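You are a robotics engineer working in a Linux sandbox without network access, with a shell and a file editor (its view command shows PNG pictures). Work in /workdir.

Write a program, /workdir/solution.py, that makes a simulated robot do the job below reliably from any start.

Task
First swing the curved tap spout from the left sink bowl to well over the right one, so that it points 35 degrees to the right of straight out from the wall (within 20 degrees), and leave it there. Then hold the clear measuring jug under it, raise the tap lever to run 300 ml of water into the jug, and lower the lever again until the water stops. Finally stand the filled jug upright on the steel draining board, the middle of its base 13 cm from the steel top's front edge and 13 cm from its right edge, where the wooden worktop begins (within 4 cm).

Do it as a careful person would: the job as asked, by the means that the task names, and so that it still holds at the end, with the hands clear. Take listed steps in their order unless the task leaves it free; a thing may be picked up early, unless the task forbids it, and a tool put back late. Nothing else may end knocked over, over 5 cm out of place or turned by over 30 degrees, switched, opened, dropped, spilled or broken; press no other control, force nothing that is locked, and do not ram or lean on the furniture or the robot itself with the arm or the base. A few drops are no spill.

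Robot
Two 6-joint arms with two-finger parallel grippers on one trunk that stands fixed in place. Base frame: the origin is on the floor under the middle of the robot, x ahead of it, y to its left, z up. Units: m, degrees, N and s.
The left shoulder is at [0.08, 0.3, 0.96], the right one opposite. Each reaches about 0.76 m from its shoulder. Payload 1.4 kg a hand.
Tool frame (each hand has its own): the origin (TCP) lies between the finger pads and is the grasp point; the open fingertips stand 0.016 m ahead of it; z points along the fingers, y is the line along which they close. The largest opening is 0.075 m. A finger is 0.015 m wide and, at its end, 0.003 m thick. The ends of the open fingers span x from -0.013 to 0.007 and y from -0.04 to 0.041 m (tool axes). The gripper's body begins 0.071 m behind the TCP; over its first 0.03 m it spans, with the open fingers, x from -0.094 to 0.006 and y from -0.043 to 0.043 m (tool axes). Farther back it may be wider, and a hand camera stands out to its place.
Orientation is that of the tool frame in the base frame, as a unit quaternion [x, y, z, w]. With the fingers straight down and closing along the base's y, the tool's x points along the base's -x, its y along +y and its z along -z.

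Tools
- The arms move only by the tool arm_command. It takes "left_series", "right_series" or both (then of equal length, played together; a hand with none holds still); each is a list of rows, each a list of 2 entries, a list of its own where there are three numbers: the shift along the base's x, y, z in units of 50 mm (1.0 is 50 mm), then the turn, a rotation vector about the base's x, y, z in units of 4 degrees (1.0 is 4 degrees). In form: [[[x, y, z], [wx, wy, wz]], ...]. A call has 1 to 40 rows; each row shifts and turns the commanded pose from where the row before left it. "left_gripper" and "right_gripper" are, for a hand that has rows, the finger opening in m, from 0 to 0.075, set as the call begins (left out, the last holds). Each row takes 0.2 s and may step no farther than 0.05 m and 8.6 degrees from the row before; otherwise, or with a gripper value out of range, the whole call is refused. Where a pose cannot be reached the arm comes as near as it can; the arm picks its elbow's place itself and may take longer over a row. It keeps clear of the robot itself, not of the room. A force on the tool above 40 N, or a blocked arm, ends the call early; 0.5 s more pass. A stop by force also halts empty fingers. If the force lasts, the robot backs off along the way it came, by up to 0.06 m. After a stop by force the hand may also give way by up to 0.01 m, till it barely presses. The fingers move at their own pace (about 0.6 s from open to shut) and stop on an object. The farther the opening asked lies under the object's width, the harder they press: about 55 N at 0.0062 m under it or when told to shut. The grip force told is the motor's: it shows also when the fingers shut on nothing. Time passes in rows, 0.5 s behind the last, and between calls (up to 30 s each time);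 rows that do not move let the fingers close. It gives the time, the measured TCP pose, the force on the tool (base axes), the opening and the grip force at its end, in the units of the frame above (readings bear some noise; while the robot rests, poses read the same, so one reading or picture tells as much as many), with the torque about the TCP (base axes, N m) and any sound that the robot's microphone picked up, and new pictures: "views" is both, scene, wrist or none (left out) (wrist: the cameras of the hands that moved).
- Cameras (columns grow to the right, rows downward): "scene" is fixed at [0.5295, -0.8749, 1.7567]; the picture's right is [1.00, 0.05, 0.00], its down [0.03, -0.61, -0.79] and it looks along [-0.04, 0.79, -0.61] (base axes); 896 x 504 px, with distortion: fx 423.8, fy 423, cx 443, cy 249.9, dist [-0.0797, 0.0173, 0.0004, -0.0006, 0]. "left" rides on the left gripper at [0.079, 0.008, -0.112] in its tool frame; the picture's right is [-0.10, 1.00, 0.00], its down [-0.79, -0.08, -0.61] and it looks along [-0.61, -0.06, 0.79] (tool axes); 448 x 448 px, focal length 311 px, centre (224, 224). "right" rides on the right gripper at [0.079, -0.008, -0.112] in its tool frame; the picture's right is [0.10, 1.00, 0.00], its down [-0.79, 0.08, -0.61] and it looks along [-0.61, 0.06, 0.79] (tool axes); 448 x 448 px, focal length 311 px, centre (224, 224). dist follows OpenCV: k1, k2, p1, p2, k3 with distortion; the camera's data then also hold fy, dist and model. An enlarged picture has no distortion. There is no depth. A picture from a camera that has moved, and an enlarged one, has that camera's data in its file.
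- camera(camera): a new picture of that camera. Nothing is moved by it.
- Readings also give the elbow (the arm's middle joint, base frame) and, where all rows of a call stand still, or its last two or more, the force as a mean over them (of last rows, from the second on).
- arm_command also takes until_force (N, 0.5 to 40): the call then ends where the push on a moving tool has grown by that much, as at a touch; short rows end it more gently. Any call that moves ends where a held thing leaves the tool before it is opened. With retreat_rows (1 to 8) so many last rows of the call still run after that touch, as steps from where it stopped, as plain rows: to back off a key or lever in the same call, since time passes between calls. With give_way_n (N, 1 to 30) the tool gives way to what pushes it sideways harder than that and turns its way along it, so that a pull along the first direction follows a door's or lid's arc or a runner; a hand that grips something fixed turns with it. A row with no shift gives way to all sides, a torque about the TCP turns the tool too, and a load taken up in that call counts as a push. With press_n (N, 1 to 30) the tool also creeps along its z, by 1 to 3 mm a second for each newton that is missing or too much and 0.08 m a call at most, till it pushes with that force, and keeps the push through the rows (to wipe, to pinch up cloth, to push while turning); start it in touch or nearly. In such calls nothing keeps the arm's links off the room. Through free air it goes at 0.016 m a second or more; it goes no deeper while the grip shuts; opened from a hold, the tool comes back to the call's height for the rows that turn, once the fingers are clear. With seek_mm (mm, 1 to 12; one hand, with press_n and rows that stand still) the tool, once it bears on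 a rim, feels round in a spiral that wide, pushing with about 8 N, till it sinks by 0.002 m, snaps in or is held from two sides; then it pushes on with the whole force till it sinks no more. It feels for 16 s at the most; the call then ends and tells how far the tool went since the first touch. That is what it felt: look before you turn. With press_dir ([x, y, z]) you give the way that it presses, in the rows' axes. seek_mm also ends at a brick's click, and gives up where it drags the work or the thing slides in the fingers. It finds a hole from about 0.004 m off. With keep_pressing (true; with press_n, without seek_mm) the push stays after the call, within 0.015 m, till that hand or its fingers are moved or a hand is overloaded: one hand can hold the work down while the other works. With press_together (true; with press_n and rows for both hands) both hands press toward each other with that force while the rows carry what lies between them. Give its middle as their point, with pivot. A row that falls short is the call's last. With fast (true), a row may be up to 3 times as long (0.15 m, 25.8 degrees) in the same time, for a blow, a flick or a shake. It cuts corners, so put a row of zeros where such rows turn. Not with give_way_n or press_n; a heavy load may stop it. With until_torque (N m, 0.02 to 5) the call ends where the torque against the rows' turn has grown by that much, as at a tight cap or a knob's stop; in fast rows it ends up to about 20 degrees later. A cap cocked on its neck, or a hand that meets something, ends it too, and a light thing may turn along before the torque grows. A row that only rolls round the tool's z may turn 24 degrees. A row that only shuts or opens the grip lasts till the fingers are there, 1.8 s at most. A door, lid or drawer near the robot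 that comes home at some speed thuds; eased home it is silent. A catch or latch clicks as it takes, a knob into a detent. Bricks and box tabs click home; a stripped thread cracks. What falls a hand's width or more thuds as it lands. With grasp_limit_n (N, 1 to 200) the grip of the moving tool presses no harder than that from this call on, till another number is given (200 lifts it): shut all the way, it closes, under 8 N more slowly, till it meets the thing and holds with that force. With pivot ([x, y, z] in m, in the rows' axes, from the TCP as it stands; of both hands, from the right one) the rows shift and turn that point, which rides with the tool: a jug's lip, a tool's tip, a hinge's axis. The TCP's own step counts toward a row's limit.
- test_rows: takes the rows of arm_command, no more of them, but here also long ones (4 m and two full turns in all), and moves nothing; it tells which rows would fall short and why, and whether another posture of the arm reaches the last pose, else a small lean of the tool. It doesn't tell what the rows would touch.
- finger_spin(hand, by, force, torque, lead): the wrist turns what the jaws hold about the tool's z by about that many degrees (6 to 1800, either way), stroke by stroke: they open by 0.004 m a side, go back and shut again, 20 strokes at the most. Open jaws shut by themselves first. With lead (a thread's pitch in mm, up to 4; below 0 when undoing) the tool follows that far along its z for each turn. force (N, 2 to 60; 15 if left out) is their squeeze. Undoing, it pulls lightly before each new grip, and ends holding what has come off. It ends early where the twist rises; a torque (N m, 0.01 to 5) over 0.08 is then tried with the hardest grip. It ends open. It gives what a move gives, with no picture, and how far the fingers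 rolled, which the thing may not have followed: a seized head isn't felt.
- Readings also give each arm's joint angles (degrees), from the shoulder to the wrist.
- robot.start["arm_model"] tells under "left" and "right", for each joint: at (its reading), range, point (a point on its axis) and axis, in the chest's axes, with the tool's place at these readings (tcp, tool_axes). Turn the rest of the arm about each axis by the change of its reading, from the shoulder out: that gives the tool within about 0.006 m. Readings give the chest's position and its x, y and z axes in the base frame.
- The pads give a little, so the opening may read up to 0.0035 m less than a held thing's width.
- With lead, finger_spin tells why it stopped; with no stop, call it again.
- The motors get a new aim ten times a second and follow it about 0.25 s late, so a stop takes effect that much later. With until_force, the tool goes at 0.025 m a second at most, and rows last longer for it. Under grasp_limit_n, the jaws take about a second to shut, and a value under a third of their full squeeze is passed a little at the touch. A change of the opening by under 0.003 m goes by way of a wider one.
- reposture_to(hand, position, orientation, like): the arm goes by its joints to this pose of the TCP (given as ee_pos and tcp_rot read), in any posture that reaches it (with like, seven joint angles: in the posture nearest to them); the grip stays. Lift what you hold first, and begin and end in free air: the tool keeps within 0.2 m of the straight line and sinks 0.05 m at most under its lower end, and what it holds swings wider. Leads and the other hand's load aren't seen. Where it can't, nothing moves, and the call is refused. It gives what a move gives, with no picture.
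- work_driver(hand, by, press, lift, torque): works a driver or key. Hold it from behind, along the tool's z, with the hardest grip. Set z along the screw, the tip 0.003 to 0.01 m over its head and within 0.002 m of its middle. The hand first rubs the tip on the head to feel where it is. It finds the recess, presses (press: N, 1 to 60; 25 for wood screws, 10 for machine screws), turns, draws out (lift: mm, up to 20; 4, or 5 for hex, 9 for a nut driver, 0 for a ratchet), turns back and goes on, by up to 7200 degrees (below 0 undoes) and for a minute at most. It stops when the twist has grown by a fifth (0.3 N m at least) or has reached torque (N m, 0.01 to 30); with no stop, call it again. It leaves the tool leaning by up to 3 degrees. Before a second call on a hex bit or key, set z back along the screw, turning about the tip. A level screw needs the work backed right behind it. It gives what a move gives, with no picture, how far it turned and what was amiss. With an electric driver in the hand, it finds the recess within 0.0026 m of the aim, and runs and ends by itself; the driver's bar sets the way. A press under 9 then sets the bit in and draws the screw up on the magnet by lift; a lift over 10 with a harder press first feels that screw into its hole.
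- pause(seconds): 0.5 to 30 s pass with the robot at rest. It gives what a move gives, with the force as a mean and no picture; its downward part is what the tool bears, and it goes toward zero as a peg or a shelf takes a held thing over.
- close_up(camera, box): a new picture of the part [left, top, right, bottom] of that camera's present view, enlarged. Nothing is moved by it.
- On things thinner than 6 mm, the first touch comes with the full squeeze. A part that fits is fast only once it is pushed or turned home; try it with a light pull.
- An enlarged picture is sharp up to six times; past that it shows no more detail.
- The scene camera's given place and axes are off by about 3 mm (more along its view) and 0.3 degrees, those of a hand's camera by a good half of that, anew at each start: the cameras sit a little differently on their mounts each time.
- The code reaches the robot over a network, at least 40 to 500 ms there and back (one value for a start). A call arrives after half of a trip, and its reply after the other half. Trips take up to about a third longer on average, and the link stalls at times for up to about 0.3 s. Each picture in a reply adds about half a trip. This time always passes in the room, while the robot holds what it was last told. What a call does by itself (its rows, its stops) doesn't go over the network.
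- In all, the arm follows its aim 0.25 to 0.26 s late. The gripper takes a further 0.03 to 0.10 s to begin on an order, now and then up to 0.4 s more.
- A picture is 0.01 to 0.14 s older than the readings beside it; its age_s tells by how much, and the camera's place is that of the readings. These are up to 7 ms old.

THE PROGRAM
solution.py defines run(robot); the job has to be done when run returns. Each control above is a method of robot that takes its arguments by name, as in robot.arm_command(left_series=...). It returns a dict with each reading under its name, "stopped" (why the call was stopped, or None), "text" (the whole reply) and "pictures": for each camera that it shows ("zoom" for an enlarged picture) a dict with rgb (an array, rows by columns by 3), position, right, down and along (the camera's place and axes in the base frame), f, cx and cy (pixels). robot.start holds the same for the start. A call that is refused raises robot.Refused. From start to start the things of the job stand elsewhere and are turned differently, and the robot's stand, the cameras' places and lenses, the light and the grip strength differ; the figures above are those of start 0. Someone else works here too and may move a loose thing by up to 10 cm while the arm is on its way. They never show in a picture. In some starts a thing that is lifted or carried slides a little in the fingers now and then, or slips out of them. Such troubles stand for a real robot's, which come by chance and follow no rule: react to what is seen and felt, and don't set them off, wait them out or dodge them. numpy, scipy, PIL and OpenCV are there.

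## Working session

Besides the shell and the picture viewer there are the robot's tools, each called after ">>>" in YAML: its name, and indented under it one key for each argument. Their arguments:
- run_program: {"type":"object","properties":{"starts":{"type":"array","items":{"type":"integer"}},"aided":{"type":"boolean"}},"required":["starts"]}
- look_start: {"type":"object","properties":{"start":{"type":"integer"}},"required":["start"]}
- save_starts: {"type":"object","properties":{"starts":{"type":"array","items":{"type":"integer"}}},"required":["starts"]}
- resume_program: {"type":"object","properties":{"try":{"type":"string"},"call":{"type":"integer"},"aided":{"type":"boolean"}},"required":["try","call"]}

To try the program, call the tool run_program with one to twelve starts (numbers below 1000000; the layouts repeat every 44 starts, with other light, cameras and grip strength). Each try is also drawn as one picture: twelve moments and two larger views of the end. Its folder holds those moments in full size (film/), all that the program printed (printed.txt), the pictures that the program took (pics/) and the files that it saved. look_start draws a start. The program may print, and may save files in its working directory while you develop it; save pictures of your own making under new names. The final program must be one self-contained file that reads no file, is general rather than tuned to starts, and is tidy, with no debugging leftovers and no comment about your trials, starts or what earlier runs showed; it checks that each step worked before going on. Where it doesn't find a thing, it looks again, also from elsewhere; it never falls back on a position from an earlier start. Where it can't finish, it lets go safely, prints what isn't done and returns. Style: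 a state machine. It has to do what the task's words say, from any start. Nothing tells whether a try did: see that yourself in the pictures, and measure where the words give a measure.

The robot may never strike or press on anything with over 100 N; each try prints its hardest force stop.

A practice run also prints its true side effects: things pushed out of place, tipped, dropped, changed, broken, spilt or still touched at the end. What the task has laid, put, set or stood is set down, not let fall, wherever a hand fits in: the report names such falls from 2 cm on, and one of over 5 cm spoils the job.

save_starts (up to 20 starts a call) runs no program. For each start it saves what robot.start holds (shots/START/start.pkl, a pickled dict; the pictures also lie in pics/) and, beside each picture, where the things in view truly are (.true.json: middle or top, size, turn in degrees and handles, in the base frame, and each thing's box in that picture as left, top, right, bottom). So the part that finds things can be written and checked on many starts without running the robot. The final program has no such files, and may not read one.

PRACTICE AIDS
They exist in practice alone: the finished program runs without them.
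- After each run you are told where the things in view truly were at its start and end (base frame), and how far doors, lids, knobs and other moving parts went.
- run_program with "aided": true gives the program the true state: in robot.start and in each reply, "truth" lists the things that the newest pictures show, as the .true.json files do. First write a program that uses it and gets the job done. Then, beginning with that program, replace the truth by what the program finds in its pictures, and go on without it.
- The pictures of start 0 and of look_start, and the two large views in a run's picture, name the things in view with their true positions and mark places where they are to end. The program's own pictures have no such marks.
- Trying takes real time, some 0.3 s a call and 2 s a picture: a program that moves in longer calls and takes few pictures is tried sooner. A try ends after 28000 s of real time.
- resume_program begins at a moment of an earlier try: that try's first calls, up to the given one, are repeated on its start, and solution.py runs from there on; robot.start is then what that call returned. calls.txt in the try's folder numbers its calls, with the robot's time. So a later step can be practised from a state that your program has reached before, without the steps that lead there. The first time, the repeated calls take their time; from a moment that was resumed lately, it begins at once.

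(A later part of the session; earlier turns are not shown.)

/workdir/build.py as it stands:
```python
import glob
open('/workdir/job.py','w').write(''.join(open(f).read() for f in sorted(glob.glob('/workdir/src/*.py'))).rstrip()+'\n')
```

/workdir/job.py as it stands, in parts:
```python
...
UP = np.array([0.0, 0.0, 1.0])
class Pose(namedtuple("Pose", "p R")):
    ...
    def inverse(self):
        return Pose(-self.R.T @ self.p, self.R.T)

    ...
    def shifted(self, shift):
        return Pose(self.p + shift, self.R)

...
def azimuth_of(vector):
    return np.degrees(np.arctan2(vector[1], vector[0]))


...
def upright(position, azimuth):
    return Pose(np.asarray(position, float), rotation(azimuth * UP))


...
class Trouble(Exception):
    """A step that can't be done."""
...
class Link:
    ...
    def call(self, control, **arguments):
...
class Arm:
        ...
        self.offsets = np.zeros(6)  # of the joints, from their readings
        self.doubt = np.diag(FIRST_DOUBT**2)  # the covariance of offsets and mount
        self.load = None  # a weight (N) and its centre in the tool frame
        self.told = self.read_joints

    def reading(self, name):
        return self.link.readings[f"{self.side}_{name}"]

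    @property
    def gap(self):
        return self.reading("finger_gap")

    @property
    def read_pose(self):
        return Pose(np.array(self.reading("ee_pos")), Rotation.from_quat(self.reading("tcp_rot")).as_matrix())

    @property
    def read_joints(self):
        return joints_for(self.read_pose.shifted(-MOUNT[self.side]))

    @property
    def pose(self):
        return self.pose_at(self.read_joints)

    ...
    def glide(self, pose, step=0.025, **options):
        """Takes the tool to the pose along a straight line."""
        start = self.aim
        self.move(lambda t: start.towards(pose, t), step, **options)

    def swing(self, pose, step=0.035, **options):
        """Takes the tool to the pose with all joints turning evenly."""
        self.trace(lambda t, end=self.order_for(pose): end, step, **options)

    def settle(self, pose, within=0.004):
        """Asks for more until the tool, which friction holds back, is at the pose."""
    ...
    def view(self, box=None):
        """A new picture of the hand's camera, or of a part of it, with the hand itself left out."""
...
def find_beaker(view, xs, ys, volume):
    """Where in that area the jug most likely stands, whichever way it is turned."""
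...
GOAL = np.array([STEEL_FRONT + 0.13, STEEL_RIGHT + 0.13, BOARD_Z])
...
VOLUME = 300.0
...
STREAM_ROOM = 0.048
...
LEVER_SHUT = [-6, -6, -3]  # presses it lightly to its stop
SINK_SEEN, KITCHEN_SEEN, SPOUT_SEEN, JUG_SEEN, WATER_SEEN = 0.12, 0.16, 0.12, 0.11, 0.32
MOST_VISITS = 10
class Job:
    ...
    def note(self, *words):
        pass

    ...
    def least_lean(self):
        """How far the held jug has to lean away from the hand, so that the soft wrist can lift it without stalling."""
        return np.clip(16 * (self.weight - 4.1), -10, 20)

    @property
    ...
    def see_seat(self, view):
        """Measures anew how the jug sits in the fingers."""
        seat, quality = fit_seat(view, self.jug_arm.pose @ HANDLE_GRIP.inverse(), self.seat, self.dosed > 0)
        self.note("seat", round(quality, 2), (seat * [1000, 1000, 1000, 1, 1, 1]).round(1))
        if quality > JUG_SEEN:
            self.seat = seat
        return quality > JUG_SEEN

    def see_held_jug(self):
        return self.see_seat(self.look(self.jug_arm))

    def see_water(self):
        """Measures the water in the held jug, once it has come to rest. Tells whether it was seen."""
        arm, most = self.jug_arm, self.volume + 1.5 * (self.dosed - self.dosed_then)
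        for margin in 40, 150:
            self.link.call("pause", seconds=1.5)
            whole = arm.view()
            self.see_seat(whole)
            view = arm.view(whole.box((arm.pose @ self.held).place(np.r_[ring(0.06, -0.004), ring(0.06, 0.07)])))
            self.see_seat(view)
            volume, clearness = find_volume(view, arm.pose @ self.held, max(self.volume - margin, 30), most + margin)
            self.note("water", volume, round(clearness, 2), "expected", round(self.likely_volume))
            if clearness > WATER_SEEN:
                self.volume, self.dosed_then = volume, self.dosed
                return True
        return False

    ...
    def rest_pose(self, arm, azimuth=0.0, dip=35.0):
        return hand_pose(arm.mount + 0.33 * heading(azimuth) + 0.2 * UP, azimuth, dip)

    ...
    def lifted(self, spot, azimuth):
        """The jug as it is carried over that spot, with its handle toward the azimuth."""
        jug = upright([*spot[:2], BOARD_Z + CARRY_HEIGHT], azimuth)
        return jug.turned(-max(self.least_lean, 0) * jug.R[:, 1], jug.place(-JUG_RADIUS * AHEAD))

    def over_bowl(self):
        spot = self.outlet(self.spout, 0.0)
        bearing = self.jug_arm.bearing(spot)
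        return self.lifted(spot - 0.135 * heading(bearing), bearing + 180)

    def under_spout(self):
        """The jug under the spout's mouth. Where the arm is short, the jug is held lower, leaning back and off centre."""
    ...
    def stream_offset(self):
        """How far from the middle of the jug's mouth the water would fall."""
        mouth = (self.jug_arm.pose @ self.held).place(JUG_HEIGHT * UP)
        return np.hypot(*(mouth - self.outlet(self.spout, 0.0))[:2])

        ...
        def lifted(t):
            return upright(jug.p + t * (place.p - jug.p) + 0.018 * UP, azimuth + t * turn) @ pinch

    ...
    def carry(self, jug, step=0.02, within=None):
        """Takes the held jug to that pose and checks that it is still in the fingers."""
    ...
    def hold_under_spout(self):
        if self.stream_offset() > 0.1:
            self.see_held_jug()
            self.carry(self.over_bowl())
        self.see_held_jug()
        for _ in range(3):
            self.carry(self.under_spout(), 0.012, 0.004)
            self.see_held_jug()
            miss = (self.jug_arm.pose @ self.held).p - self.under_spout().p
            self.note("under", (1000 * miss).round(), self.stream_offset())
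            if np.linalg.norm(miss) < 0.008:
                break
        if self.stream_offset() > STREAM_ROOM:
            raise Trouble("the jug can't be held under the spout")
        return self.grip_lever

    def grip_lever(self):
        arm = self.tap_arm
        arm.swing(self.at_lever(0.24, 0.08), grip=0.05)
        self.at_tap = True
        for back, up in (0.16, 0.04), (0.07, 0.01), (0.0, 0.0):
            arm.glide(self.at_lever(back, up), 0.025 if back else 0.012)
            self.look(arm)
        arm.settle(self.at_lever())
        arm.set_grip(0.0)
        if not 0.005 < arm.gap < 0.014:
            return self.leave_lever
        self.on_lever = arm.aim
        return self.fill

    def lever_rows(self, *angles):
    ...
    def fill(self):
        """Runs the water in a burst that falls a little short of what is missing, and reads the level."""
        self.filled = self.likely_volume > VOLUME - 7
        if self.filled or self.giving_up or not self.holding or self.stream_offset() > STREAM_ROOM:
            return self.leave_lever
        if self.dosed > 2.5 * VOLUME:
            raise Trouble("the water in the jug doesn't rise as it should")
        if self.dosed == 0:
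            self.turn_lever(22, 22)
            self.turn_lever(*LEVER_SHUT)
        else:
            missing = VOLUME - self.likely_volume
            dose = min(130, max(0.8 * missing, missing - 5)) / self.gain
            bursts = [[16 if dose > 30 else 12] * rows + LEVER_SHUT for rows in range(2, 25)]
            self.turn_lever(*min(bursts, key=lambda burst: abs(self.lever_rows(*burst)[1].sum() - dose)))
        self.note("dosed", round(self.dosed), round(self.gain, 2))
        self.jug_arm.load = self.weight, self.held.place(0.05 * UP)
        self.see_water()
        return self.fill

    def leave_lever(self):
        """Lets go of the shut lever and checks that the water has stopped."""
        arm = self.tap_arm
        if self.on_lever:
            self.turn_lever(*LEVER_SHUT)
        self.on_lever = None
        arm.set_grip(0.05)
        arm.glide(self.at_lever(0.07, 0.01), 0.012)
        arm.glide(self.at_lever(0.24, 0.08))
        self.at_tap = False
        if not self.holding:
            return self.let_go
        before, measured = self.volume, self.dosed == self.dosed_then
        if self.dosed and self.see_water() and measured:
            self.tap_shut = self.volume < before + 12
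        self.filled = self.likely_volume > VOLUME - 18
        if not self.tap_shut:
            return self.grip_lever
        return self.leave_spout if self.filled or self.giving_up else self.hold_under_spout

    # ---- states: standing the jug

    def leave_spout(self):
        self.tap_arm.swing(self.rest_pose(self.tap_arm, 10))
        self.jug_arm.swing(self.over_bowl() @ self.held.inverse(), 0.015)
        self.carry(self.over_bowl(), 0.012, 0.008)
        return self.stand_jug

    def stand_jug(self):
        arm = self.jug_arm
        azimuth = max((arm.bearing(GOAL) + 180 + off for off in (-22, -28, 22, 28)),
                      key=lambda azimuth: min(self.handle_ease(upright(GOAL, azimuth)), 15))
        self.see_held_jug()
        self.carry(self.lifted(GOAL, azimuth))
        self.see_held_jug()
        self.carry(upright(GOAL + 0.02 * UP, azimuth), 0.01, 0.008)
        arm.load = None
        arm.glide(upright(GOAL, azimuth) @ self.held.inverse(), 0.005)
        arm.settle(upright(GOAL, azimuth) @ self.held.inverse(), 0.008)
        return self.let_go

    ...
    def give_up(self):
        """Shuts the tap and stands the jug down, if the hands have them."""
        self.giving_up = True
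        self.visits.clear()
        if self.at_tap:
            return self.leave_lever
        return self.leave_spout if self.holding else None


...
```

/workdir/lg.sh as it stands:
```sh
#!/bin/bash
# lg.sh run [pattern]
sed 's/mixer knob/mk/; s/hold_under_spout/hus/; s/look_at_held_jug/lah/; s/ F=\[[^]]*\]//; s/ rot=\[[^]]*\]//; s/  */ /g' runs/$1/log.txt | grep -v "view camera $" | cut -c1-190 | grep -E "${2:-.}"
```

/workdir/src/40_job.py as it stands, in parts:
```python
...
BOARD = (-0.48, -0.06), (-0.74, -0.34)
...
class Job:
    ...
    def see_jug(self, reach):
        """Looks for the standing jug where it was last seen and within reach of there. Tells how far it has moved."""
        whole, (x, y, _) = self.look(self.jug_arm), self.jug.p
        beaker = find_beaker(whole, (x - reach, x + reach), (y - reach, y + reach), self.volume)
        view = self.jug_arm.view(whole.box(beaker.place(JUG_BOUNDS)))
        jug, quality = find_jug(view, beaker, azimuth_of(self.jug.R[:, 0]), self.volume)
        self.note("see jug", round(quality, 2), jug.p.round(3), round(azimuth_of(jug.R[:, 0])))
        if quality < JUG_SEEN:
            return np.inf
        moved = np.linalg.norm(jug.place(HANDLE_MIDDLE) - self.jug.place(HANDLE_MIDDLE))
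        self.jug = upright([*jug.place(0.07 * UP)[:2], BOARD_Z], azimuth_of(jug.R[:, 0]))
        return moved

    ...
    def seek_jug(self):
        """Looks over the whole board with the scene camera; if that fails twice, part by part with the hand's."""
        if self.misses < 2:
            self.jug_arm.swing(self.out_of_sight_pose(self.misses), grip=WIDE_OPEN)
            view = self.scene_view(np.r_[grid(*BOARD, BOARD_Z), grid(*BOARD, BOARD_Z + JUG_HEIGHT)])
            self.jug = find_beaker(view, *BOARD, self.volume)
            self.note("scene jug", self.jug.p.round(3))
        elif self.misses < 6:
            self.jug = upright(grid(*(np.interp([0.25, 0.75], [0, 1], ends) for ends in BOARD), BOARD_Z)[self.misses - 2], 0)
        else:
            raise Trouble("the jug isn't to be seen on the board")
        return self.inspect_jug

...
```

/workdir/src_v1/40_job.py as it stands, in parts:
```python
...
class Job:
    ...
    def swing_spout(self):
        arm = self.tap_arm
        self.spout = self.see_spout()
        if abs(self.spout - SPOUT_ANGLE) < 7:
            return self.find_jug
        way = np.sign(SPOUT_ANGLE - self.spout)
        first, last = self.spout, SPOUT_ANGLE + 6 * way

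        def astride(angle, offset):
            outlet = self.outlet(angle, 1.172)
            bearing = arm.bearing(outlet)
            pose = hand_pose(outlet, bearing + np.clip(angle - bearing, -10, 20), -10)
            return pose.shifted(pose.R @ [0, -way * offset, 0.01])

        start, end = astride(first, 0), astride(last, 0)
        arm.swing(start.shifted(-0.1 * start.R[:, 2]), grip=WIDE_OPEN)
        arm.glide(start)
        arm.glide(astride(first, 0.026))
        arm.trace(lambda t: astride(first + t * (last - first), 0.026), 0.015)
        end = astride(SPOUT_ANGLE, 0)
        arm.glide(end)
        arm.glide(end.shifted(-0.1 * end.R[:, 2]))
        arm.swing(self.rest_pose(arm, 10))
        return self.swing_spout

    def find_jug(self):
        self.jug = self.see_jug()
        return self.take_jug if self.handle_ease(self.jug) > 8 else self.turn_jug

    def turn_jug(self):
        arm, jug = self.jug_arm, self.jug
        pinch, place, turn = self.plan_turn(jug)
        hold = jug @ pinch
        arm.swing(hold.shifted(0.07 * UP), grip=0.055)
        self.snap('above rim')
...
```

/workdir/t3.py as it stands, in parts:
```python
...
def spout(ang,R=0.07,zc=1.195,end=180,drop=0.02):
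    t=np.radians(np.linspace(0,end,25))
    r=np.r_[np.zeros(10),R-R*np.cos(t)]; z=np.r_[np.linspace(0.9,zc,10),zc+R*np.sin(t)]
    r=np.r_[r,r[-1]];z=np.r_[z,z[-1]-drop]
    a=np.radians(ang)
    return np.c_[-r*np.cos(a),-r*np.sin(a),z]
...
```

```bash
cd /workdir && python3 - <<'EOF'
p='src/40_job.py'; s=open(p).read()
def rep(a,b,n=1):
    global s
    assert s.count(a)==n,(a,s.count(a))
    s=s.replace(a,b)
rep("SINK_SEEN, KITCHEN_SEEN, SPOUT_SEEN, JUG_SEEN, WATER_SEEN = 0.12, 0.16, 0.12, 0.11, 0.32","SINK_SEEN, KITCHEN_SEEN, SPOUT_SEEN, JUG_SEEN, SEAT_SEEN = 0.12, 0.16, 0.12, 0.11, 0.1")
rep('''        return np.clip(16 * (self.weight - 4.1), -10, 20)
''','''        return np.clip(16 * (self.weight - 4.1), -10, 20) - min(self.seat[4], 0)
''')
rep('''    @property
    def held(self):
''','''    @property
    def well_held(self):
        """Whether the jug has slid so little in the fingers that the hand's camera still sees its base."""
        return self.holding and self.seat[2] + 0.002 * self.seat[4] > -0.022

    @property
    def held(self):
''')
rep('''        if quality > JUG_SEEN:
            self.seat = seat
        return quality > JUG_SEEN
''','''        if quality > SEAT_SEEN:
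            self.seat = seat
        return quality > SEAT_SEEN
''')
rep('''        for margin in 40, 150:
            self.link.call("pause", seconds=1.5)
            whole = arm.view()
            self.see_seat(whole)
''','''        for least, margin, clear_enough in (least, 30, 0.32), (self.volume, 100, 0.4):
            self.link.call("pause", seconds=1.5)
            whole = arm.view()
            if not (self.see_seat(whole) and self.well_held):
                continue
''')
rep('''        arm, most = self.jug_arm, self.volume + 1.5 * (self.dosed - self.dosed_then)
''','''        arm, (least, most) = self.jug_arm, self.volume + np.array([0.6, 1.4]) * (self.dosed - self.dosed_then)
''')
rep("max(self.volume - margin, 30), most + margin)","max(least - margin, 30), most + margin)")
rep("if clearness > WATER_SEEN:","if clearness > clear_enough:")
rep('''        if self.stream_offset() > 0.1:
            self.see_held_jug()
            self.carry(self.over_bowl())
        self.see_held_jug()
        for _ in range(3):
            self.carry(self.under_spout(), 0.012, 0.004)
            self.see_held_jug()
            miss = (self.jug_arm.pose @ self.held).p - self.under_spout().p
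            self.note("under", (1000 * miss).round(), self.stream_offset())
            if np.linalg.norm(miss) < 0.008:
                break
        if self.stream_offset() > STREAM_ROOM:
            raise Trouble("the jug can't be held under the spout")
        return self.grip_lever
''','''        """Takes the jug over the bowl and on under the spout. If it has slid, it is stood down to be taken anew."""
        for tries in range(5):
            self.see_held_jug()
            if not self.well_held:
                return self.stand_jug
            miss = np.linalg.norm((self.jug_arm.pose @ self.held).p - self.under_spout().p)
            self.note("under", (1000 * miss).round(), self.stream_offset())
            if miss < 0.005 + 0.002 * tries and self.stream_offset() < STREAM_ROOM:
                return self.grip_lever
            if self.stream_offset() > 0.18:
                self.carry(self.over_bowl())
            else:
                self.carry(self.under_spout(), 0.012, 0.004)
        raise Trouble("the jug can't be held under the spout")
''')
rep('''        self.filled = self.likely_volume > VOLUME - 7
        if self.filled or self.giving_up or not self.holding or self.stream_offset() > STREAM_ROOM:
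            return self.leave_lever
''','''        if self.dosed > self.dosed_then:
            self.see_water()
        self.filled = self.likely_volume > VOLUME - 7
        if self.filled or not self.well_held or self.stream_offset() > STREAM_ROOM:
            return self.leave_lever
''')
rep('''        self.see_water()
        return self.fill
''','''        return self.fill
''')
rep('''        """Runs the water in a burst that falls a little short of what is missing, and reads the level."""''','''        """Reads the level and runs the water in a burst that falls a little short of what is missing."""''')
rep('''        return self.leave_spout if self.filled or self.giving_up else self.hold_under_spout

    # ---- states: standing the jug

    def leave_spout(self):
        self.tap_arm.swing(self.rest_pose(self.tap_arm, 10))
        self.jug_arm.swing(self.over_bowl() @ self.held.inverse(), 0.015)
        self.carry(self.over_bowl(), 0.012, 0.008)
        return self.stand_jug

    def stand_jug(self):
        arm = self.jug_arm
''','''        arm.swing(self.rest_pose(arm, 10))
        return self.stand_jug if self.filled or self.giving_up else self.hold_under_spout

    # ---- states: standing the jug

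    def stand_jug(self):
        """Carries the jug out from under the spout and over to its place, and lowers it until the board bears it."""
        arm = self.jug_arm
        if self.stream_offset() < 0.18:
            arm.swing(self.over_bowl() @ self.held.inverse(), 0.015)
            self.carry(self.over_bowl(), 0.012, 0.008)
''')
rep('''        self.carry(self.lifted(GOAL, azimuth))
        self.see_held_jug()
        self.carry(upright(GOAL + 0.02 * UP, azimuth), 0.01, 0.008)
        arm.load = None
        arm.glide(upright(GOAL, azimuth) @ self.held.inverse(), 0.005)
        arm.settle(upright(GOAL, azimuth) @ self.held.inverse(), 0.008)
''','''        self.carry(self.lifted(GOAL, azimuth))
        self.see_held_jug()
        self.carry(self.lifted(GOAL, azimuth).shifted(-0.014 * UP), 0.01, 0.008)
        arm.load = None
        arm.glide(upright(GOAL - 0.002 * UP, azimuth) @ self.held.inverse(), 0.005)
''')
rep("            return self.leave_spout if self.filled or self.giving_up else self.hold_under_spout","            return self.stand_jug if self.filled or self.giving_up else self.hold_under_spout")
rep("return self.leave_spout if self.holding else None","return self.stand_jug if self.holding else None")
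open(p,'w').write(s)
EOF
python3 build.py; sed -n '/def leave_lever/,/def clear_hands/p' job.py
```

```text
    def leave_lever(self):
        """Lets go of the shut lever and checks that the water has stopped."""
        arm = self.tap_arm
        if self.on_lever:
            self.turn_lever(*LEVER_SHUT)
        self.on_lever = None
        arm.set_grip(0.05)
        arm.glide(self.at_lever(0.07, 0.01), 0.012)
        arm.glide(self.at_lever(0.24, 0.08))
        self.at_tap = False
        if not self.holding:
            return self.let_go
        before, measured = self.volume, self.dosed == self.dosed_then
        if self.dosed and self.see_water() and measured:
            self.tap_shut = self.volume < before + 12
        self.filled = self.likely_volume > VOLUME - 18
        if not self.tap_shut:
            return self.grip_lever
        arm.swing(self.rest_pose(arm, 10))
        return self.stand_jug if self.filled or self.giving_up else self.hold_under_spout

    # ---- states: standing the jug

    def stand_jug(self):
        """Carries the jug out from under the spout and over to its place, and lowers it until the board bears it."""
        arm = self.jug_arm
        if self.stream_offset() < 0.18:
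            arm.swing(self.over_bowl() @ self.held.inverse(), 0.015)
            self.carry(self.over_bowl(), 0.012, 0.008)
        azimuth = max((arm.bearing(GOAL) + 180 + off for off in (-22, -28, 22, 28)),
                      key=lambda azimuth: min(self.handle_ease(upright(GOAL, azimuth)), 15))
        self.see_held_jug()
        self.carry(self.lifted(GOAL, azimuth))
        self.see_held_jug()
        self.carry(self.lifted(GOAL, azimuth).shifted(-0.014 * UP), 0.01, 0.008)
        arm.load = None
        arm.glide(upright(GOAL - 0.002 * UP, azimuth) @ self.held.inverse(), 0.005)
        return self.let_go

    def clear_hands(self):
```

```bash
cd /workdir && python3 - <<'EOF'
p='src/40_job.py'; s=open(p).read()
def rep(a,b,n=1):
    global s
    assert s.count(a)==n,(a,s.count(a))
    s=s.replace(a,b)
rep("if self.filled or not self.well_held or self.stream_offset()","if self.filled or self.giving_up or not self.well_held or self.stream_offset()")
rep("(y - reach, y + reach), self.volume)","(y - reach, y + reach), self.likely_volume)")
rep("azimuth_of(self.jug.R[:, 0]), self.volume)","azimuth_of(self.jug.R[:, 0]), self.likely_volume)")
rep("find_beaker(view, *BOARD, self.volume)","find_beaker(view, *BOARD, self.likely_volume)")
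open(p,'w').write(s)
EOF
python3 build.py
```

```text
(no output)
```

>>> run_program:
  starts: [12,21,22,23,24,25,26,27]
  aided: true

```text
start 12: the program ran to its end; ended at 341 s after 124 calls; force stops 0; side effects: jug is still touched; jug does not stay where it was left; picture: runs/031_start12/film.png
truly, at the start (base frame, m): tap spout middle [0.753, 0.364, 1.173], turned to -45.0 degrees (shut 35.0, open -45.0); measuring jug middle [0.378, -0.171, 0.971], turned 99.0 degrees; steel draining board top [0.515, -0.17, 0.897], turned -90.0 degrees; power button middle [0.331, -0.363, 0.79], slid to -0.0 (shut 0.0, open 0.002); tumbler middle [0.52, -0.61, 0.946], turned -90.0 degrees; mug middle [0.48, -0.77, 0.947], turned 150.0 degrees
truly, at the end (base frame, m): tap spout middle [0.747, 0.298, 1.173], turned to 34.2 degrees (shut 35.0, open -45.0); measuring jug middle [0.554, 0.141, 0.95], turned -139.0 degrees; sponge cloth middle [0.797, -0.071, 0.899]; scouring sponge middle [0.857, -0.047, 0.924]; dish soap bottle middle [0.863, 0.264, 0.987], turned -43.0 degrees; bottle cap middle [0.863, 0.264, 1.07], turned -43.0 degrees; tap lever middle [0.791, 0.387, 1.007], turned to -0.0 degrees (shut 0.0, open 32.0); tap mixer knob middle [0.79, 0.393, 0.96], turned to -1.1 degrees (shut 0.0, open 60.0); dish soap bottle middle [0.895, 0.324, 0.984], turned -52.0 degrees; bottle cap middle [0.895, 0.324, 1.064], turned -52.0 degrees
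truly, parts that move: tap spout turns from 35 (shut) to -45 (open) degrees: -45 at the start, -45 to 34.2 on the way, 34.2 at the end; power button slides from 0 (shut) to 2 (open) mm: -0 at the start, -0 to -0 on the way, -0 at the end; tap lever turns from 0 (shut) to 32 (open) degrees: 0 at the start, 0 to 18.8 on the way, -0 at the end; tap mixer knob turns from 0 (shut) to 60 (open) degrees: 0 at the start, -1.3 to 0.1 on the way, -1.1 at the end; start button slides from 0 (shut) to 2 (open) mm: -0 at the start, -0 to -0 on the way, -0 at the end
Can't go on: stand jug was tried too often.
Can't go on: stand jug was tried too often.
Not done: standing the jug at its place on the board.

start 21: the program ran to its end; ended at 359 s after 130 calls; force stops 0; side effects: none; picture: runs/031_start21/film.png
truly, at the start (base frame, m): tap spout middle [0.753, 0.164, 1.173], turned to -45.0 degrees (shut 35.0, open -45.0); measuring jug middle [0.613, -0.486, 0.971], turned -8.0 degrees; steel draining board top [0.515, -0.37, 0.897], turned -90.0 degrees; power button middle [0.331, -0.564, 0.79], slid to -0.0 (shut 0.0, open 0.002)
truly, at the end (base frame, m): tap spout middle [0.747, 0.099, 1.173], turned to 33.9 degrees (shut 35.0, open -45.0); measuring jug middle [0.429, -0.412, 0.969], turned 141.0 degrees; steel draining board top [0.515, -0.37, 0.897], turned -90.0 degrees
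truly, parts that move: tap spout turns from 35 (shut) to -45 (open) degrees: -45 at the start, -45 to 33.9 on the way, 33.9 at the end; power button slides from 0 (shut) to 2 (open) mm: -0 at the start, -0 to -0 on the way, -0 at the end; tap lever turns from 0 (shut) to 32 (open) degrees: 0 at the start, 0 to 19 on the way, -0 at the end; tap mixer knob turns from 0 (shut) to 60 (open) degrees: 0 at the start, -1.8 to 0 on the way, -1.7 at the end; soap pump slides from 0 (shut) to 16 (open) mm: -0 at the start, -0 to -0 on the way, -0 at the end
Done: the jug holds 295 ml.

start 22: the program ran to its end; ended at 340 s after 107 calls; force stops 0; side effects: none; picture: runs/031_start22/film.png
truly, at the start (base frame, m): tap spout middle [0.753, 0.264, 1.173], turned to -45.0 degrees (shut 35.0, open -45.0); measuring jug middle [0.531, -0.181, 0.969], turned 32.0 degrees; power button middle [0.331, -0.463, 0.79], slid to -0.0 (shut 0.0, open 0.002); tumbler middle [0.52, -0.71, 0.946], turned -90.0 degrees
truly, at the end (base frame, m): tap spout middle [0.748, 0.198, 1.173], turned to 34.8 degrees (shut 35.0, open -45.0); measuring jug middle [0.425, -0.318, 0.969], turned 156.0 degrees; steel draining board top [0.515, -0.27, 0.897], turned -90.0 degrees; power button middle [0.331, -0.463, 0.79], slid to -0.0 (shut 0.0, open 0.002); tap lever middle [0.791, 0.287, 1.007], turned to -0.0 degrees (shut 0.0, open 32.0)
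truly, parts that move: tap spout turns from 35 (shut) to -45 (open) degrees: -45 at the start, -45 to 34.8 on the way, 34.8 at the end; power button slides from 0 (shut) to 2 (open) mm: -0 at the start, -0 to -0 on the way, -0 at the end; tap lever turns from 0 (shut) to 32 (open) degrees: 0 at the start, 0 to 18.7 on the way, -0 at the end; tap mixer knob turns from 0 (shut) to 60 (open) degrees: 0 at the start, -0.8 to 0 on the way, -0.8 at the end
Done: the jug holds 300 ml.

start 23: the program ran to its end; ended at 388 s after 116 calls; force stops 0; side effects: none; picture: runs/031_start23/film.png
truly, at the start (base frame, m): tap spout middle [0.753, 0.364, 1.173], turned to -45.0 degrees (shut 35.0, open -45.0); measuring jug middle [0.572, -0.264, 0.969], turned -95.0 degrees; steel draining board top [0.515, -0.17, 0.897], turned -90.0 degrees; power button middle [0.331, -0.363, 0.79], slid to -0.0 (shut 0.0, open 0.002); tumbler middle [0.52, -0.61, 0.946], turned -90.0 degrees; mug middle [0.48, -0.77, 0.947], turned 150.0 degrees
truly, at the end (base frame, m): tap spout middle [0.747, 0.298, 1.173], turned to 34.7 degrees (shut 35.0, open -45.0); measuring jug middle [0.422, -0.219, 0.969], turned 170.0 degrees; steel draining board top [0.515, -0.17, 0.897], turned -90.0 degrees; tap lever middle [0.791, 0.387, 1.007], turned to -0.0 degrees (shut 0.0, open 32.0)
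truly, parts that move: tap spout turns from 35 (shut) to -45 (open) degrees: -45 at the start, -45 to 34.7 on the way, 34.7 at the end; power button slides from 0 (shut) to 2 (open) mm: -0 at the start, -0 to -0 on the way, -0 at the end; tap lever turns from 0 (shut) to 32 (open) degrees: 0 at the start, 0 to 18.8 on the way, -0 at the end; tap mixer knob turns from 0 (shut) to 60 (open) degrees: 0 at the start, -0.7 to 0 on the way, -0.6 at the end
Done: the jug holds 303 ml.

start 24: the program ran to its end; ended at 281 s after 92 calls; force stops 0; side effects: none; picture: runs/031_start24/film.png
truly, at the start (base frame, m): tap spout middle [0.753, 0.164, 1.173], turned to -45.0 degrees (shut 35.0, open -45.0); measuring jug middle [0.553, -0.342, 0.969], turned 75.0 degrees; steel draining board top [0.515, -0.37, 0.897], turned -90.0 degrees; power button middle [0.331, -0.564, 0.79], slid to -0.0 (shut 0.0, open 0.002)
truly, at the end (base frame, m): tap spout middle [0.747, 0.099, 1.173], turned to 33.5 degrees (shut 35.0, open -45.0); measuring jug middle [0.418, -0.417, 0.969], turned 142.0 degrees
truly, parts that move: tap spout turns from 35 (shut) to -45 (open) degrees: -45 at the start, -45 to 33.5 on the way, 33.5 at the end; power button slides from 0 (shut) to 2 (open) mm: -0 at the start, -0 to -0 on the way, -0 at the end; tap lever turns from 0 (shut) to 32 (open) degrees: 0 at the start, 0 to 19 on the way, -0 at the end; tap mixer knob turns from 0 (shut) to 60 (open) degrees: 0 at the start, -1.8 to 0 on the way, -1.7 at the end
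Done: the jug holds 298 ml.

start 25: the program ran to its end; ended at 328 s after 105 calls; force stops 0; side effects: none; picture: runs/031_start25/film.png
truly, at the start (base frame, m): tap spout middle [0.753, 0.164, 1.173], turned to -45.0 degrees (shut 35.0, open -45.0); measuring jug middle [0.417, -0.443, 0.969], turned -11.0 degrees; steel draining board top [0.515, -0.37, 0.897], turned -90.0 degrees; power button middle [0.331, -0.564, 0.79], slid to -0.0 (shut 0.0, open 0.002)
truly, at the end (base frame, m): tap spout middle [0.748, 0.097, 1.173], turned to 35.9 degrees (shut 35.0, open -45.0); measuring jug middle [0.423, -0.409, 0.969], turned 140.0 degrees; steel draining board top [0.515, -0.37, 0.897], turned -90.0 degrees
truly, parts that move: tap spout turns from 35 (shut) to -45 (open) degrees: -45 at the start, -45 to 35.9 on the way, 35.9 at the end; power button slides from 0 (shut) to 2 (open) mm: -0 at the start, -0 to -0 on the way, -0 at the end; tap lever turns from 0 (shut) to 32 (open) degrees: 0 at the start, 0 to 18.4 on the way, -0 at the end; tap mixer knob turns from 0 (shut) to 60 (open) degrees: 0 at the start, -1.7 to 0 on the way, -1.7 at the end
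Done: the jug holds 300 ml.

start 26: the program ran to its end; ended at 272 s after 98 calls; force stops 0; side effects: none; picture: runs/031_start26/film.png
truly, at the start (base frame, m): tap spout middle [0.753, 0.164, 1.173], turned to -45.0 degrees (shut 35.0, open -45.0); measuring jug middle [0.578, -0.312, 0.969], turned 75.0 degrees; steel draining board top [0.515, -0.37, 0.897], turned -90.0 degrees; power button middle [0.331, -0.564, 0.79], slid to -0.0 (shut 0.0, open 0.002)
truly, at the end (base frame, m): tap spout middle [0.748, 0.098, 1.173], turned to 35.2 degrees (shut 35.0, open -45.0); measuring jug middle [0.426, -0.413, 0.969], turned 142.0 degrees; steel draining board top [0.515, -0.37, 0.897], turned -90.0 degrees
truly, parts that move: tap spout turns from 35 (shut) to -45 (open) degrees: -45 at the start, -45 to 35.2 on the way, 35.2 at the end; power button slides from 0 (shut) to 2 (open) mm: -0 at the start, -0 to -0 on the way, -0 at the end; tap lever turns from 0 (shut) to 32 (open) degrees: 0 at the start, 0 to 18.7 on the way, -0 at the end; tap mixer knob turns from 0 (shut) to 60 (open) degrees: 0 at the start, -1.3 to 0.1 on the way, -1 at the end
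Done: the jug holds 309 ml.

start 27: the program ran to its end; ended at 320 s after 118 calls; force stops 0; side effects: none; picture: runs/031_start27/film.png
truly, at the start (base frame, m): tap spout middle [0.753, 0.364, 1.173], turned to -45.0 degrees (shut 35.0, open -45.0); measuring jug middle [0.48, -0.192, 0.969], turned 77.0 degrees; steel draining board top [0.515, -0.17, 0.897], turned -90.0 degrees; power button middle [0.331, -0.363, 0.79], slid to -0.0 (shut 0.0, open 0.002); tumbler middle [0.52, -0.61, 0.946], turned -90.0 degrees
truly, at the end (base frame, m): tap spout middle [0.747, 0.299, 1.173], turned to 33.9 degrees (shut 35.0, open -45.0); measuring jug middle [0.427, -0.22, 0.969], turned 170.0 degrees; steel draining board top [0.515, -0.17, 0.897], turned -90.0 degrees; tap lever middle [0.791, 0.387, 1.007], turned to -0.0 degrees (shut 0.0, open 32.0)
truly, parts that move: tap spout turns from 35 (shut) to -45 (open) degrees: -45 at the start, -45 to 33.9 on the way, 33.9 at the end; power button slides from 0 (shut) to 2 (open) mm: -0 at the start, -0 to -0 on the way, -0 at the end; tap lever turns from 0 (shut) to 32 (open) degrees: 0 at the start, 0 to 19 on the way, -0 at the end; tap mixer knob turns from 0 (shut) to 60 (open) degrees: 0 at the start, -0.8 to 0 on the way, -0.8 at the end
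Can't go on: stand jug was tried too often.
Done: the jug holds 303 ml.
```

```bash
cd /workdir; ./lg.sh 031_start12 | sed -n '/take_jug\/glide/,$p' | grep -v "> look" | cut -c1-130 | head -90; echo; ./lg.sh 031_start27 | sed -n '/leave_lever\/swing/,$p' | grep -v "> look" | cut -c1-130
```

```text
#57 t=174.5 take_jug/glide r at=[-0.39 -0.516 0.98 ] err=[0 0 2] dq=[-0.5 -0.1 0.3 0.5] gap=0.0751 
#58 t=176.2 take_jug/set_grip r at=[-0.391 -0.516 0.979] err=[ 0 -1 2] dq=[-0.4 -0.1 0.4 0.3] gap=0.0181 
#59 take_jug/see_held_jug/look/view camera TRUE jug [-0.324 -0.536] yaw 165.0 tilt 0 foot 0.897 spout 34.2 lever 0.0 mk 0.0
 > seat 0.18 [-4.4 0.4 -5.4 -0. 1. 0.1]
#60 t=181.4 take_jug/carry/glide r at=[-0.388 -0.517 1.012] err=[ -4 -2 -17] dq=[0.7 1.5 0.6 0.9] gap=0.0181 
#61 hus/see_held_jug/look/view camera TRUE jug [-0.323 -0.536] yaw 165.0 tilt 1 foot 0.924 spout 34.2 lever 0.0 mk 0.0
 > seat 0.19 [-4.4 0.4 -5.4 -0. 1. 0.1]
 > under 475.0 0.4910817459895515
#62 t=190.0 hus/carry/glide r at=[-0.274 -0.223 1.024] err=[ -3 -8 -17] dq=[-0.3 1.9 1.2 -0.1] gap=0.0181 
#63 hus/see_held_jug/look/view camera TRUE jug [-0.223 -0.182] yaw -139.0 tilt 1 foot 0.931 spout 34.2 lever 0.0 mk 0.0
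 > seat 0.17 [-6.4 0.3 -4.9 0.2 0.2 0.2]
 > under 126.0 0.1371035497451385
#64 t=198.1 hus/carry/glide r at=[-0.19 -0.149 0.987] err=[ -4 -3 -18] dq=[-0.2 1.5 1.7 -0.3] gap=0.0181 
#65 t=199.3 hus/carry/settle r at=[-0.19 -0.15 0.98] err=[ -5 -3 -13] dq=[-0.5 1.4 1.6 -0.5] gap=0.0181 
#66 t=200.4 hus/carry/settle r at=[-0.191 -0.15 0.969] err=[ -5 -3 -19] dq=[ 0. 1.1 2.2 -0.1] gap=0.0181 
#67 t=201.6 hus/carry/settle r at=[-0.19 -0.15 0.967] err=[ -5 -2 -26] dq=[0.6 1.5 1.7 0.1] gap=0.0181 
#68 hus/see_held_jug/look/view camera TRUE jug [-0.138 -0.104] yaw -138.0 tilt 0 foot 0.878 spout 34.2 lever 0.0 mk 0.0
 > seat 0.23 [-5.6 0.9 -5. -0. -1.3 0.1]
 > under 17.0 0.025176605024734837
#69 t=206.0 hus/carry/glide r at=[-0.19 -0.148 0.978] err=[ -4 -3 -31] dq=[0.9 1.1 2.7 0.2] gap=0.0181 
#70 hus/see_held_jug/look/view camera TRUE jug [-0.135 -0.103] yaw -138.0 tilt 1 foot 0.891 spout 34.2 lever 0.0 mk 0.0
 > seat 0.22 [-5.6 0.9 -5. -0. -1.3 0.1]
 > under 2.0 0.024179348740602964
#71 t=210.4 grip_lever/swing l at=[-0.235 0.029 1.094] err=[-2 -1 -1] dq=[-0.4 0.4 0.2 -0.4] gap=0.05 
#72 t=213.2 grip_lever/glide l at=[-0.156 0.038 1.055] err=[-2 -2 -1] dq=[-0.5 0.6 0.1 -0.4] gap=0.05 
#73 grip_lever/look/view camera TRUE jug [-0.135 -0.102] yaw -138.0 tilt 1 foot 0.892 spout 34.2 lever 0.0 mk 0.0
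#74 t=216.9 grip_lever/glide l at=[-0.065 0.048 1.031] err=[-1 -3 6] dq=[-0.5 0.3 -0.5 -0.2] gap=0.05 
#75 grip_lever/look/view camera TRUE jug [-0.135 -0.102] yaw -138.0 tilt 1 foot 0.892 spout 34.2 lever 0.0 mk 0.0
#76 t=222.4 grip_lever/glide l at=[0.004 0.056 1.023] err=[-1 -3 7] dq=[-0.9 0.9 -0.8 -0.2] gap=0.05 
#77 grip_lever/look/view camera TRUE jug [-0.135 -0.102] yaw -139.0 tilt 2 foot 0.893 spout 34.2 lever 0.0 mk 0.0
#78 t=224.2 grip_lever/settle l at=[0.005 0.057 1.017] err=[-1 -5 8] dq=[-1. 0.4 -0.1 -0.4] gap=0.05 
#79 t=225.8 grip_lever/set_grip l at=[0.005 0.059 1.016] err=[-1 -3 8] dq=[-0.9 0.4 -0.1 -0.3] gap=0.0089 
#80 t=227.5 fill/turn_lever l at=[0.005 0.076 1.013] err=[-2 -3 10] dq=[-1.5 1.5 -1.1 0.5] gap=0.0089 
#81 t=229.5 fill/turn_lever l at=[0.006 0.056 1.016] err=[ 0 -3 7] dq=[-0.5 -0.2 0. -0.5] gap=0.0089 
 > dosed 92 1.0
#82 fill/see_water pause 
#83 fill/see_water/view camera TRUE jug [-0.136 -0.103] yaw -139.0 tilt 1 foot 0.891 spout 34.2 lever -0.0 mk -0.4
 > seat 0.23 [-5.2 0.5 -5.7 0.1 -0.9 0.3]
#84 fill/see_water/view close_up TRUE jug [-0.136 -0.103] yaw -139.0 tilt 1 foot 0.891 spout 34.2 lever -0.0 mk -0.5
 > seat 0.19 [-6. 0.6 -4.9 0. -1.1 0.2]
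 > water 93.0 0.58 expected 92
#85 t=240.4 fill/turn_lever l at=[0.007 0.057 1.016] err=[ 1 -2 7] dq=[-0.2 -0.3 -0.6 -0.7] gap=0.0089 
 > dosed 221 1.01
#86 fill/see_water pause 
#87 fill/see_water/view camera TRUE jug [-0.139 -0.107] yaw -139.0 tilt 1 foot 0.88 spout 34.2 lever -0.0 mk -1.3
 > seat 0.22 [-6. 0.6 -4.9 0. -1.1 0.2]
#88 fill/see_water/view close_up TRUE jug [-0.139 -0.107] yaw -139.0 tilt 1 foot 0.879 spout 34.2 lever -0.0 mk -1.3
 > seat 0.22 [-5. 0.4 -4.8 0.1 -0.9 -0.1]
 > water 235.50639999999746 0.56 expected 223
#89 t=250.0 fill/turn_lever l at=[0.007 0.057 1.016] err=[ 1 -3 8] dq=[-0.2 -0.2 -0.8 -0.1] gap=0.009 
 > dosed 274 1.06
#90 fill/see_water pause 
#91 fill/see_water/view camera TRUE jug [-0.141 -0.108] yaw -139.0 tilt 2 foot 0.871 spout 34.2 lever -0.0 mk -1.1
 > seat 0.23 [-5.4 0.8 -5. 0.1 -1.2 0.1]
#92 fill/see_water/view close_up TRUE jug [-0.141 -0.109] yaw -139.0 tilt 3 foot 0.87 spout 34.2 lever -0.0 mk -1.1
 > seat 0.23 [-5.3 0.6 -4.8 0.1 -1.1 0. ]
 > water 301.31679999999494 0.57 expected 292
#93 t=256.2 leave_lever/turn_lever l at=[0.007 0.058 1.016] err=[ 0 -2 7] dq=[-0.3 0.1 -1.1 -0.2] gap=0.009 
#94 t=257.7 leave_lever/set_grip l at=[0.007 0.058 1.014] err=[ 0 -1 6] dq=[-0.2 -0.1 -0.6 -0.2] gap=0.0498 
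#95 t=262.6 leave_lever/glide l at=[-0.062 0.05 1.017] err=[ 3 -1 -9] dq=[ 1.2 -0.9 0.6 0.3] gap=0.0498 
#96 t=266.5 leave_lever/glide l at=[-0.233 0.03 1.097] err=[1 0 2] dq=[ 0.1 0. -0.6 0.1] gap=0.0498 
#97 leave_lever/see_water pause 
#98 leave_lever/see_water/view camera TRUE jug [-0.141 -0.109] yaw -139.0 tilt 3 foot 0.865 spout 34.2 lever -0.0 mk -1.1
 > seat 0.21 [-5.6 0.6 -4.9 0.2 -1.4 0. ]
#99 leave_lever/see_water/view close_up TRUE jug [-0.141 -0.109] yaw -139.0 tilt 3 foot 0.865 spout 34.2 lever -0.0 mk -1.1
 > seat 0.21 [-5.6 0.5 -4.7 0.3 -1.4 0. ]
 > water 300.31679999999494 0.58 expected 301
#100 t=275.9 leave_lever/swing l at=[-0.402 0.025 1.161] err=[ 3 -1 -4] dq=[ 0.1 0.9 -0.9 -0.1] gap=0.0498 
#101 t=279.6 stand_jug/swing r at=[-0.272 -0.22 0.993] err=[ -17 -19 -110] dq=[ 4.4 3.1 11.3 0.3] gap=0.0184 stopped in row 12 (ri
#102 t=282.2 stand_jug/swing r at=[-0.274 -0.222 0.979] err=[ -20 -20 -125] dq=[ 5.4 3.5 12.1 0.4] gap=0.0184 stopped in row 7 (ri
#103 t=285.1 stand_jug/swing r at=[-0.274 -0.222 0.978] err=[ -20 -21 -125] dq=[ 4.8 4.7 11. 0.2] gap=0.0184 stopped in row 8 (rig
#104 t=288.0 stand_jug/swing r at=[-0.273 -0.221 0.981] err=[ -19 -20 -122] dq=[ 5.2 3.4 11.8 0.1] gap=0.0184 stopped in row 8 (ri
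#105 t=290.8 stand_jug/swing r at=[-0.275 -0.222 0.982] err=[ -20 -20 -121] dq=[ 4.7 4.2 11.4 0.1] gap=0.0184 stopped in row 8 (ri
#106 t=293.8 stand_jug/swing r at=[-0.273 -0.22 0.982] err=[ -18 -19 -122] dq=[ 5.3 3.4 11.5 -0. ] gap=0.0184 stopped in row 8 (ri
#107 t=296.3 stand_jug/swing r at=[-0.261 -0.209 1.018] err=[ -8 -9 -83] dq=[ 3.5 2.9 6.4 -0.2] gap=0.0184 
#108 t=298.5 stand_jug/carry/glide r at=[-0.275 -0.221 0.986] err=[ -21 -20 -118] dq=[ 4.5 3.8 11.9 0.1] gap=0.0184 stopped in row
#109 t=300.6 stand_jug/swing r at=[-0.261 -0.208 1.013] err=[ -8 -8 -89] dq=[4. 3.1 6.1 0. ] gap=0.0184 
#110 t=302.7 stand_jug/carry/glide r at=[-0.275 -0.221 0.981] err=[ -20 -19 -123] dq=[ 4.9 4.1 11.5 0.1] gap=0.0184 stopped in row
#111 t=305.6 stand_jug/swing r at=[-0.275 -0.222 0.978] err=[ -21 -21 -126] dq=[ 5.3 3.7 12.3 0.1] gap=0.0184 stopped in row 8 (ri
#112 t=307.9 stand_jug/swing r at=[-0.26 -0.208 1.015] err=[ -7 -8 -86] dq=[ 3.6 3.5 5.6 -0.1] gap=0.0184 
#113 t=310.3 stand_jug/carry/glide r at=[-0.275 -0.221 0.981] err=[ -20 -19 -124] dq=[ 4.9 4.4 11.2 0.1] gap=0.0184 stopped in row
#114 t=313.2 stand_jug/swing r at=[-0.275 -0.221 0.981] err=[ -20 -19 -123] dq=[ 5. 3.8 11.8 0.1] gap=0.0184 stopped in row 8 (rig
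#115 t=316.0 stand_jug/swing r at=[-0.273 -0.22 0.979] err=[ -19 -19 -125] dq=[ 5.4 3.8 11.4 -0.1] gap=0.0184 stopped in row 8 (ri
#116 t=318.9 stand_jug/swing r at=[-0.275 -0.221 0.982] err=[ -21 -20 -122] dq=[ 4.8 4.2 11.7 -0.2] gap=0.0184 stopped in row 8 (r
#117 t=321.8 stand_jug/swing r at=[-0.276 -0.222 0.984] err=[ -21 -20 -121] dq=[ 4.1 5.3 10.8 -0.1] gap=0.0184 stopped in row 8 (r
#118 t=324.7 stand_jug/swing r at=[-0.276 -0.221 0.979] err=[ -21 -20 -126] dq=[ 4.7 4.9 11.2 -0.1] gap=0.0184 stopped in row 8 (r
#119 t=327.5 stand_jug/swing r at=[-0.278 -0.222 0.977] err=[ -23 -21 -128] dq=[ 4.4 5.6 11.1 -0.3] gap=0.0184 stopped in row 8 (r
#120 t=330.4 stand_jug/swing r at=[-0.276 -0.221 0.979] err=[ -21 -19 -126] dq=[ 4.7 4.9 11. -0. ] gap=0.0184 stopped in row 8 (ri
#121 t=332.8 stand_jug/swing r at=[-0.26 -0.208 1.018] err=[ -7 -8 -84] dq=[ 3.6 3.1 6. -0.3] gap=0.0184 
#122 t=334.6 stand_jug/carry/glide r at=[-0.274 -0.22 0.985] err=[ -20 -18 -119] dq=[ 4.8 3.8 11.5 -0.2] gap=0.0184 stopped in row

#85 t=234.2 leave_lever/swing l at=[-0.405 0.025 1.157] err=[ 1 -1 -5] dq=[ 0.1 0.8 -0.4 -0.2] gap=0.0505 
#86 t=237.7 stand_jug/swing r at=[-0.259 -0.208 1.031] err=[ -5 -6 -67] dq=[3.3 1.8 5.1 0. ] gap=0.0186 
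#87 t=239.8 stand_jug/carry/glide r at=[-0.274 -0.221 0.994] err=[ -19 -19 -107] dq=[ 4.6 2.5 11.5 0.1] gap=0.0186 stopped in row 
#88 t=242.3 stand_jug/swing r at=[-0.278 -0.224 0.978] err=[ -23 -21 -123] dq=[ 5.1 3.9 11.8 0. ] gap=0.0186 stopped in row 6 (rig
#89 t=244.6 stand_jug/swing r at=[-0.262 -0.211 1.013] err=[ -8 -9 -86] dq=[ 4.3 2.1 6.9 -0.1] gap=0.0186 
#90 t=246.7 stand_jug/carry/glide r at=[-0.277 -0.223 0.981] err=[ -21 -20 -120] dq=[ 5.3 3. 12.1 -0.1] gap=0.0186 stopped in row 
#91 t=249.3 stand_jug/swing r at=[-0.278 -0.225 0.976] err=[ -23 -22 -125] dq=[ 4.9 4.6 11.6 0. ] gap=0.0186 stopped in row 7 (rig
#92 t=251.6 stand_jug/swing r at=[-0.264 -0.212 1.011] err=[-10 -10 -88] dq=[ 3.7 3.4 6.4 -0.2] gap=0.0186 
#93 t=253.7 stand_jug/carry/glide r at=[-0.279 -0.225 0.977] err=[ -23 -22 -124] dq=[ 4.9 4.5 11.8 0. ] gap=0.0186 stopped in row 
#94 t=256.0 stand_jug/swing r at=[-0.264 -0.212 1.011] err=[ -9 -10 -89] dq=[ 3.6 3.7 6. -0.1] gap=0.0186 
#95 t=258.1 stand_jug/carry/glide r at=[-0.277 -0.224 0.978] err=[ -22 -21 -122] dq=[ 4.8 4.6 11.2 -0. ] gap=0.0186 stopped in row
#96 t=260.4 stand_jug/swing r at=[-0.264 -0.212 1.01 ] err=[ -9 -10 -89] dq=[ 3.5 4.1 5.6 -0.1] gap=0.0186 
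#97 t=262.0 stand_jug/carry/glide r at=[-0.264 -0.212 1.012] err=[ -9 -10 -88] dq=[3.4 4. 5.8 0. ] gap=0.0186 
#98 t=263.7 stand_jug/carry/settle r at=[-0.278 -0.224 1.002] err=[ -19 -20 -126] dq=[ 4.5 5.1 11.5 -0. ] gap=0.0186 stopped in ro
#99 t=266.1 stand_jug/swing r at=[-0.279 -0.225 0.985] err=[ -24 -22 -116] dq=[ 4.5 3.6 12.4 -0.1] gap=0.0186 stopped in row 6 (ri
#100 t=268.7 stand_jug/swing r at=[-0.277 -0.224 0.976] err=[ -22 -22 -125] dq=[ 5.1 4.5 11.3 -0.1] gap=0.0186 stopped in row 7 (r
#101 t=271.5 stand_jug/swing r at=[-0.279 -0.225 0.977] err=[ -23 -23 -124] dq=[ 4.6 5. 11.4 -0.2] gap=0.0186 stopped in row 8 (ri
#102 t=274.3 stand_jug/swing r at=[-0.277 -0.224 0.976] err=[ -22 -22 -125] dq=[ 5.3 4. 11.8 0.1] gap=0.0186 stopped in row 8 (rig
#103 t=276.6 stand_jug/swing r at=[-0.264 -0.212 1.015] err=[ -9 -10 -85] dq=[ 3.3 3.8 5.8 -0.1] gap=0.0186 
#104 t=278.1 stand_jug/carry/glide r at=[-0.263 -0.212 1.014] err=[ -9 -10 -85] dq=[ 3.4 3.6 5.9 -0. ] gap=0.0186 
#105 t=279.4 stand_jug/carry/settle r at=[-0.264 -0.212 1.033] err=[ -7 -9 -91] dq=[ 3.3 4.6 5.7 -0.1] gap=0.0186 
#106 stand_jug/see_held_jug/look/view camera TRUE jug [-0.211 -0.166] yaw -139.0 tilt 14 foot 0.916 spout 33.9 lever -0.0 mk -0.8
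 > seat 0.23 [-10.9 -0.3 -1.3 0.2 -1.4 -0.1]
#107 t=288.2 stand_jug/carry/glide r at=[-0.407 -0.537 1.026] err=[-13 0 -48] dq=[2.2 3. 4.1 2.9] gap=0.0186 
#108 stand_jug/see_held_jug/look/view camera TRUE jug [-0.34 -0.542] yaw 171.0 tilt 14 foot 0.916 spout 33.9 lever -0.0 mk -0.8
 > seat 0.18 [-10.3 -0.6 -0.8 0.3 -1.3 -0.3]
#109 t=292.3 stand_jug/carry/glide r at=[-0.409 -0.541 1.013] err=[-16 -4 -47] dq=[1.8 2.9 4.8 2.8] gap=0.0186 
#110 t=293.4 stand_jug/carry/settle r at=[-0.41 -0.539 1.015] err=[-15 -4 -56] dq=[2.3 3.9 4.3 3.5] gap=0.0186 
#111 t=294.5 stand_jug/carry/settle r at=[-0.409 -0.54 1.022] err=[-14 -4 -58] dq=[2.4 4.1 4.2 3.3] gap=0.0186 
#112 t=303.1 stand_jug/glide r at=[-0.422 -0.537 0.976] err=[ 6 -1 -2] dq=[ 1.5 0.1 -2.2 0.4] gap=0.0186 
#113 t=305.6 let_go/set_grip r at=[-0.422 -0.538 0.976] err=[ 7 -3 -1] dq=[ 1.4 0.1 -2.4 0.4] gap=0.0748 
#114 t=311.5 let_go/glide r at=[-0.467 -0.529 1.045] err=[ 0 -2 -18] dq=[-0.2 3.6 -2.4 1.1] gap=0.0748 
#115 t=313.9 inspect_jug/swing r at=[-0.505 -0.583 1.112] err=[ 0 -1 -18] dq=[-0.5 4.4 -2. -0.3] gap=0.0748 
#116 inspect_jug/see_jug/look/view camera TRUE jug [-0.35 -0.55] yaw 170.0 tilt 0 foot 0.897 spout 33.9 lever -0.0 mk -0.8
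#117 inspect_jug/see_jug/view close_up TRUE jug [-0.35 -0.55] yaw 170.0 tilt 0 foot 0.897 spout 33.9 lever -0.0 mk -0.8
 > see jug 0.19 [-0.351 -0.55 0.897] 170
#118 t=319.5 clear_hands/swing r at=[-0.414 -0.571 1.146] err=[ -2 0 -14] dq=[-0.4 2.6 -0.6 -0.3] gap=0.0748 
real 669 cpu 105
```

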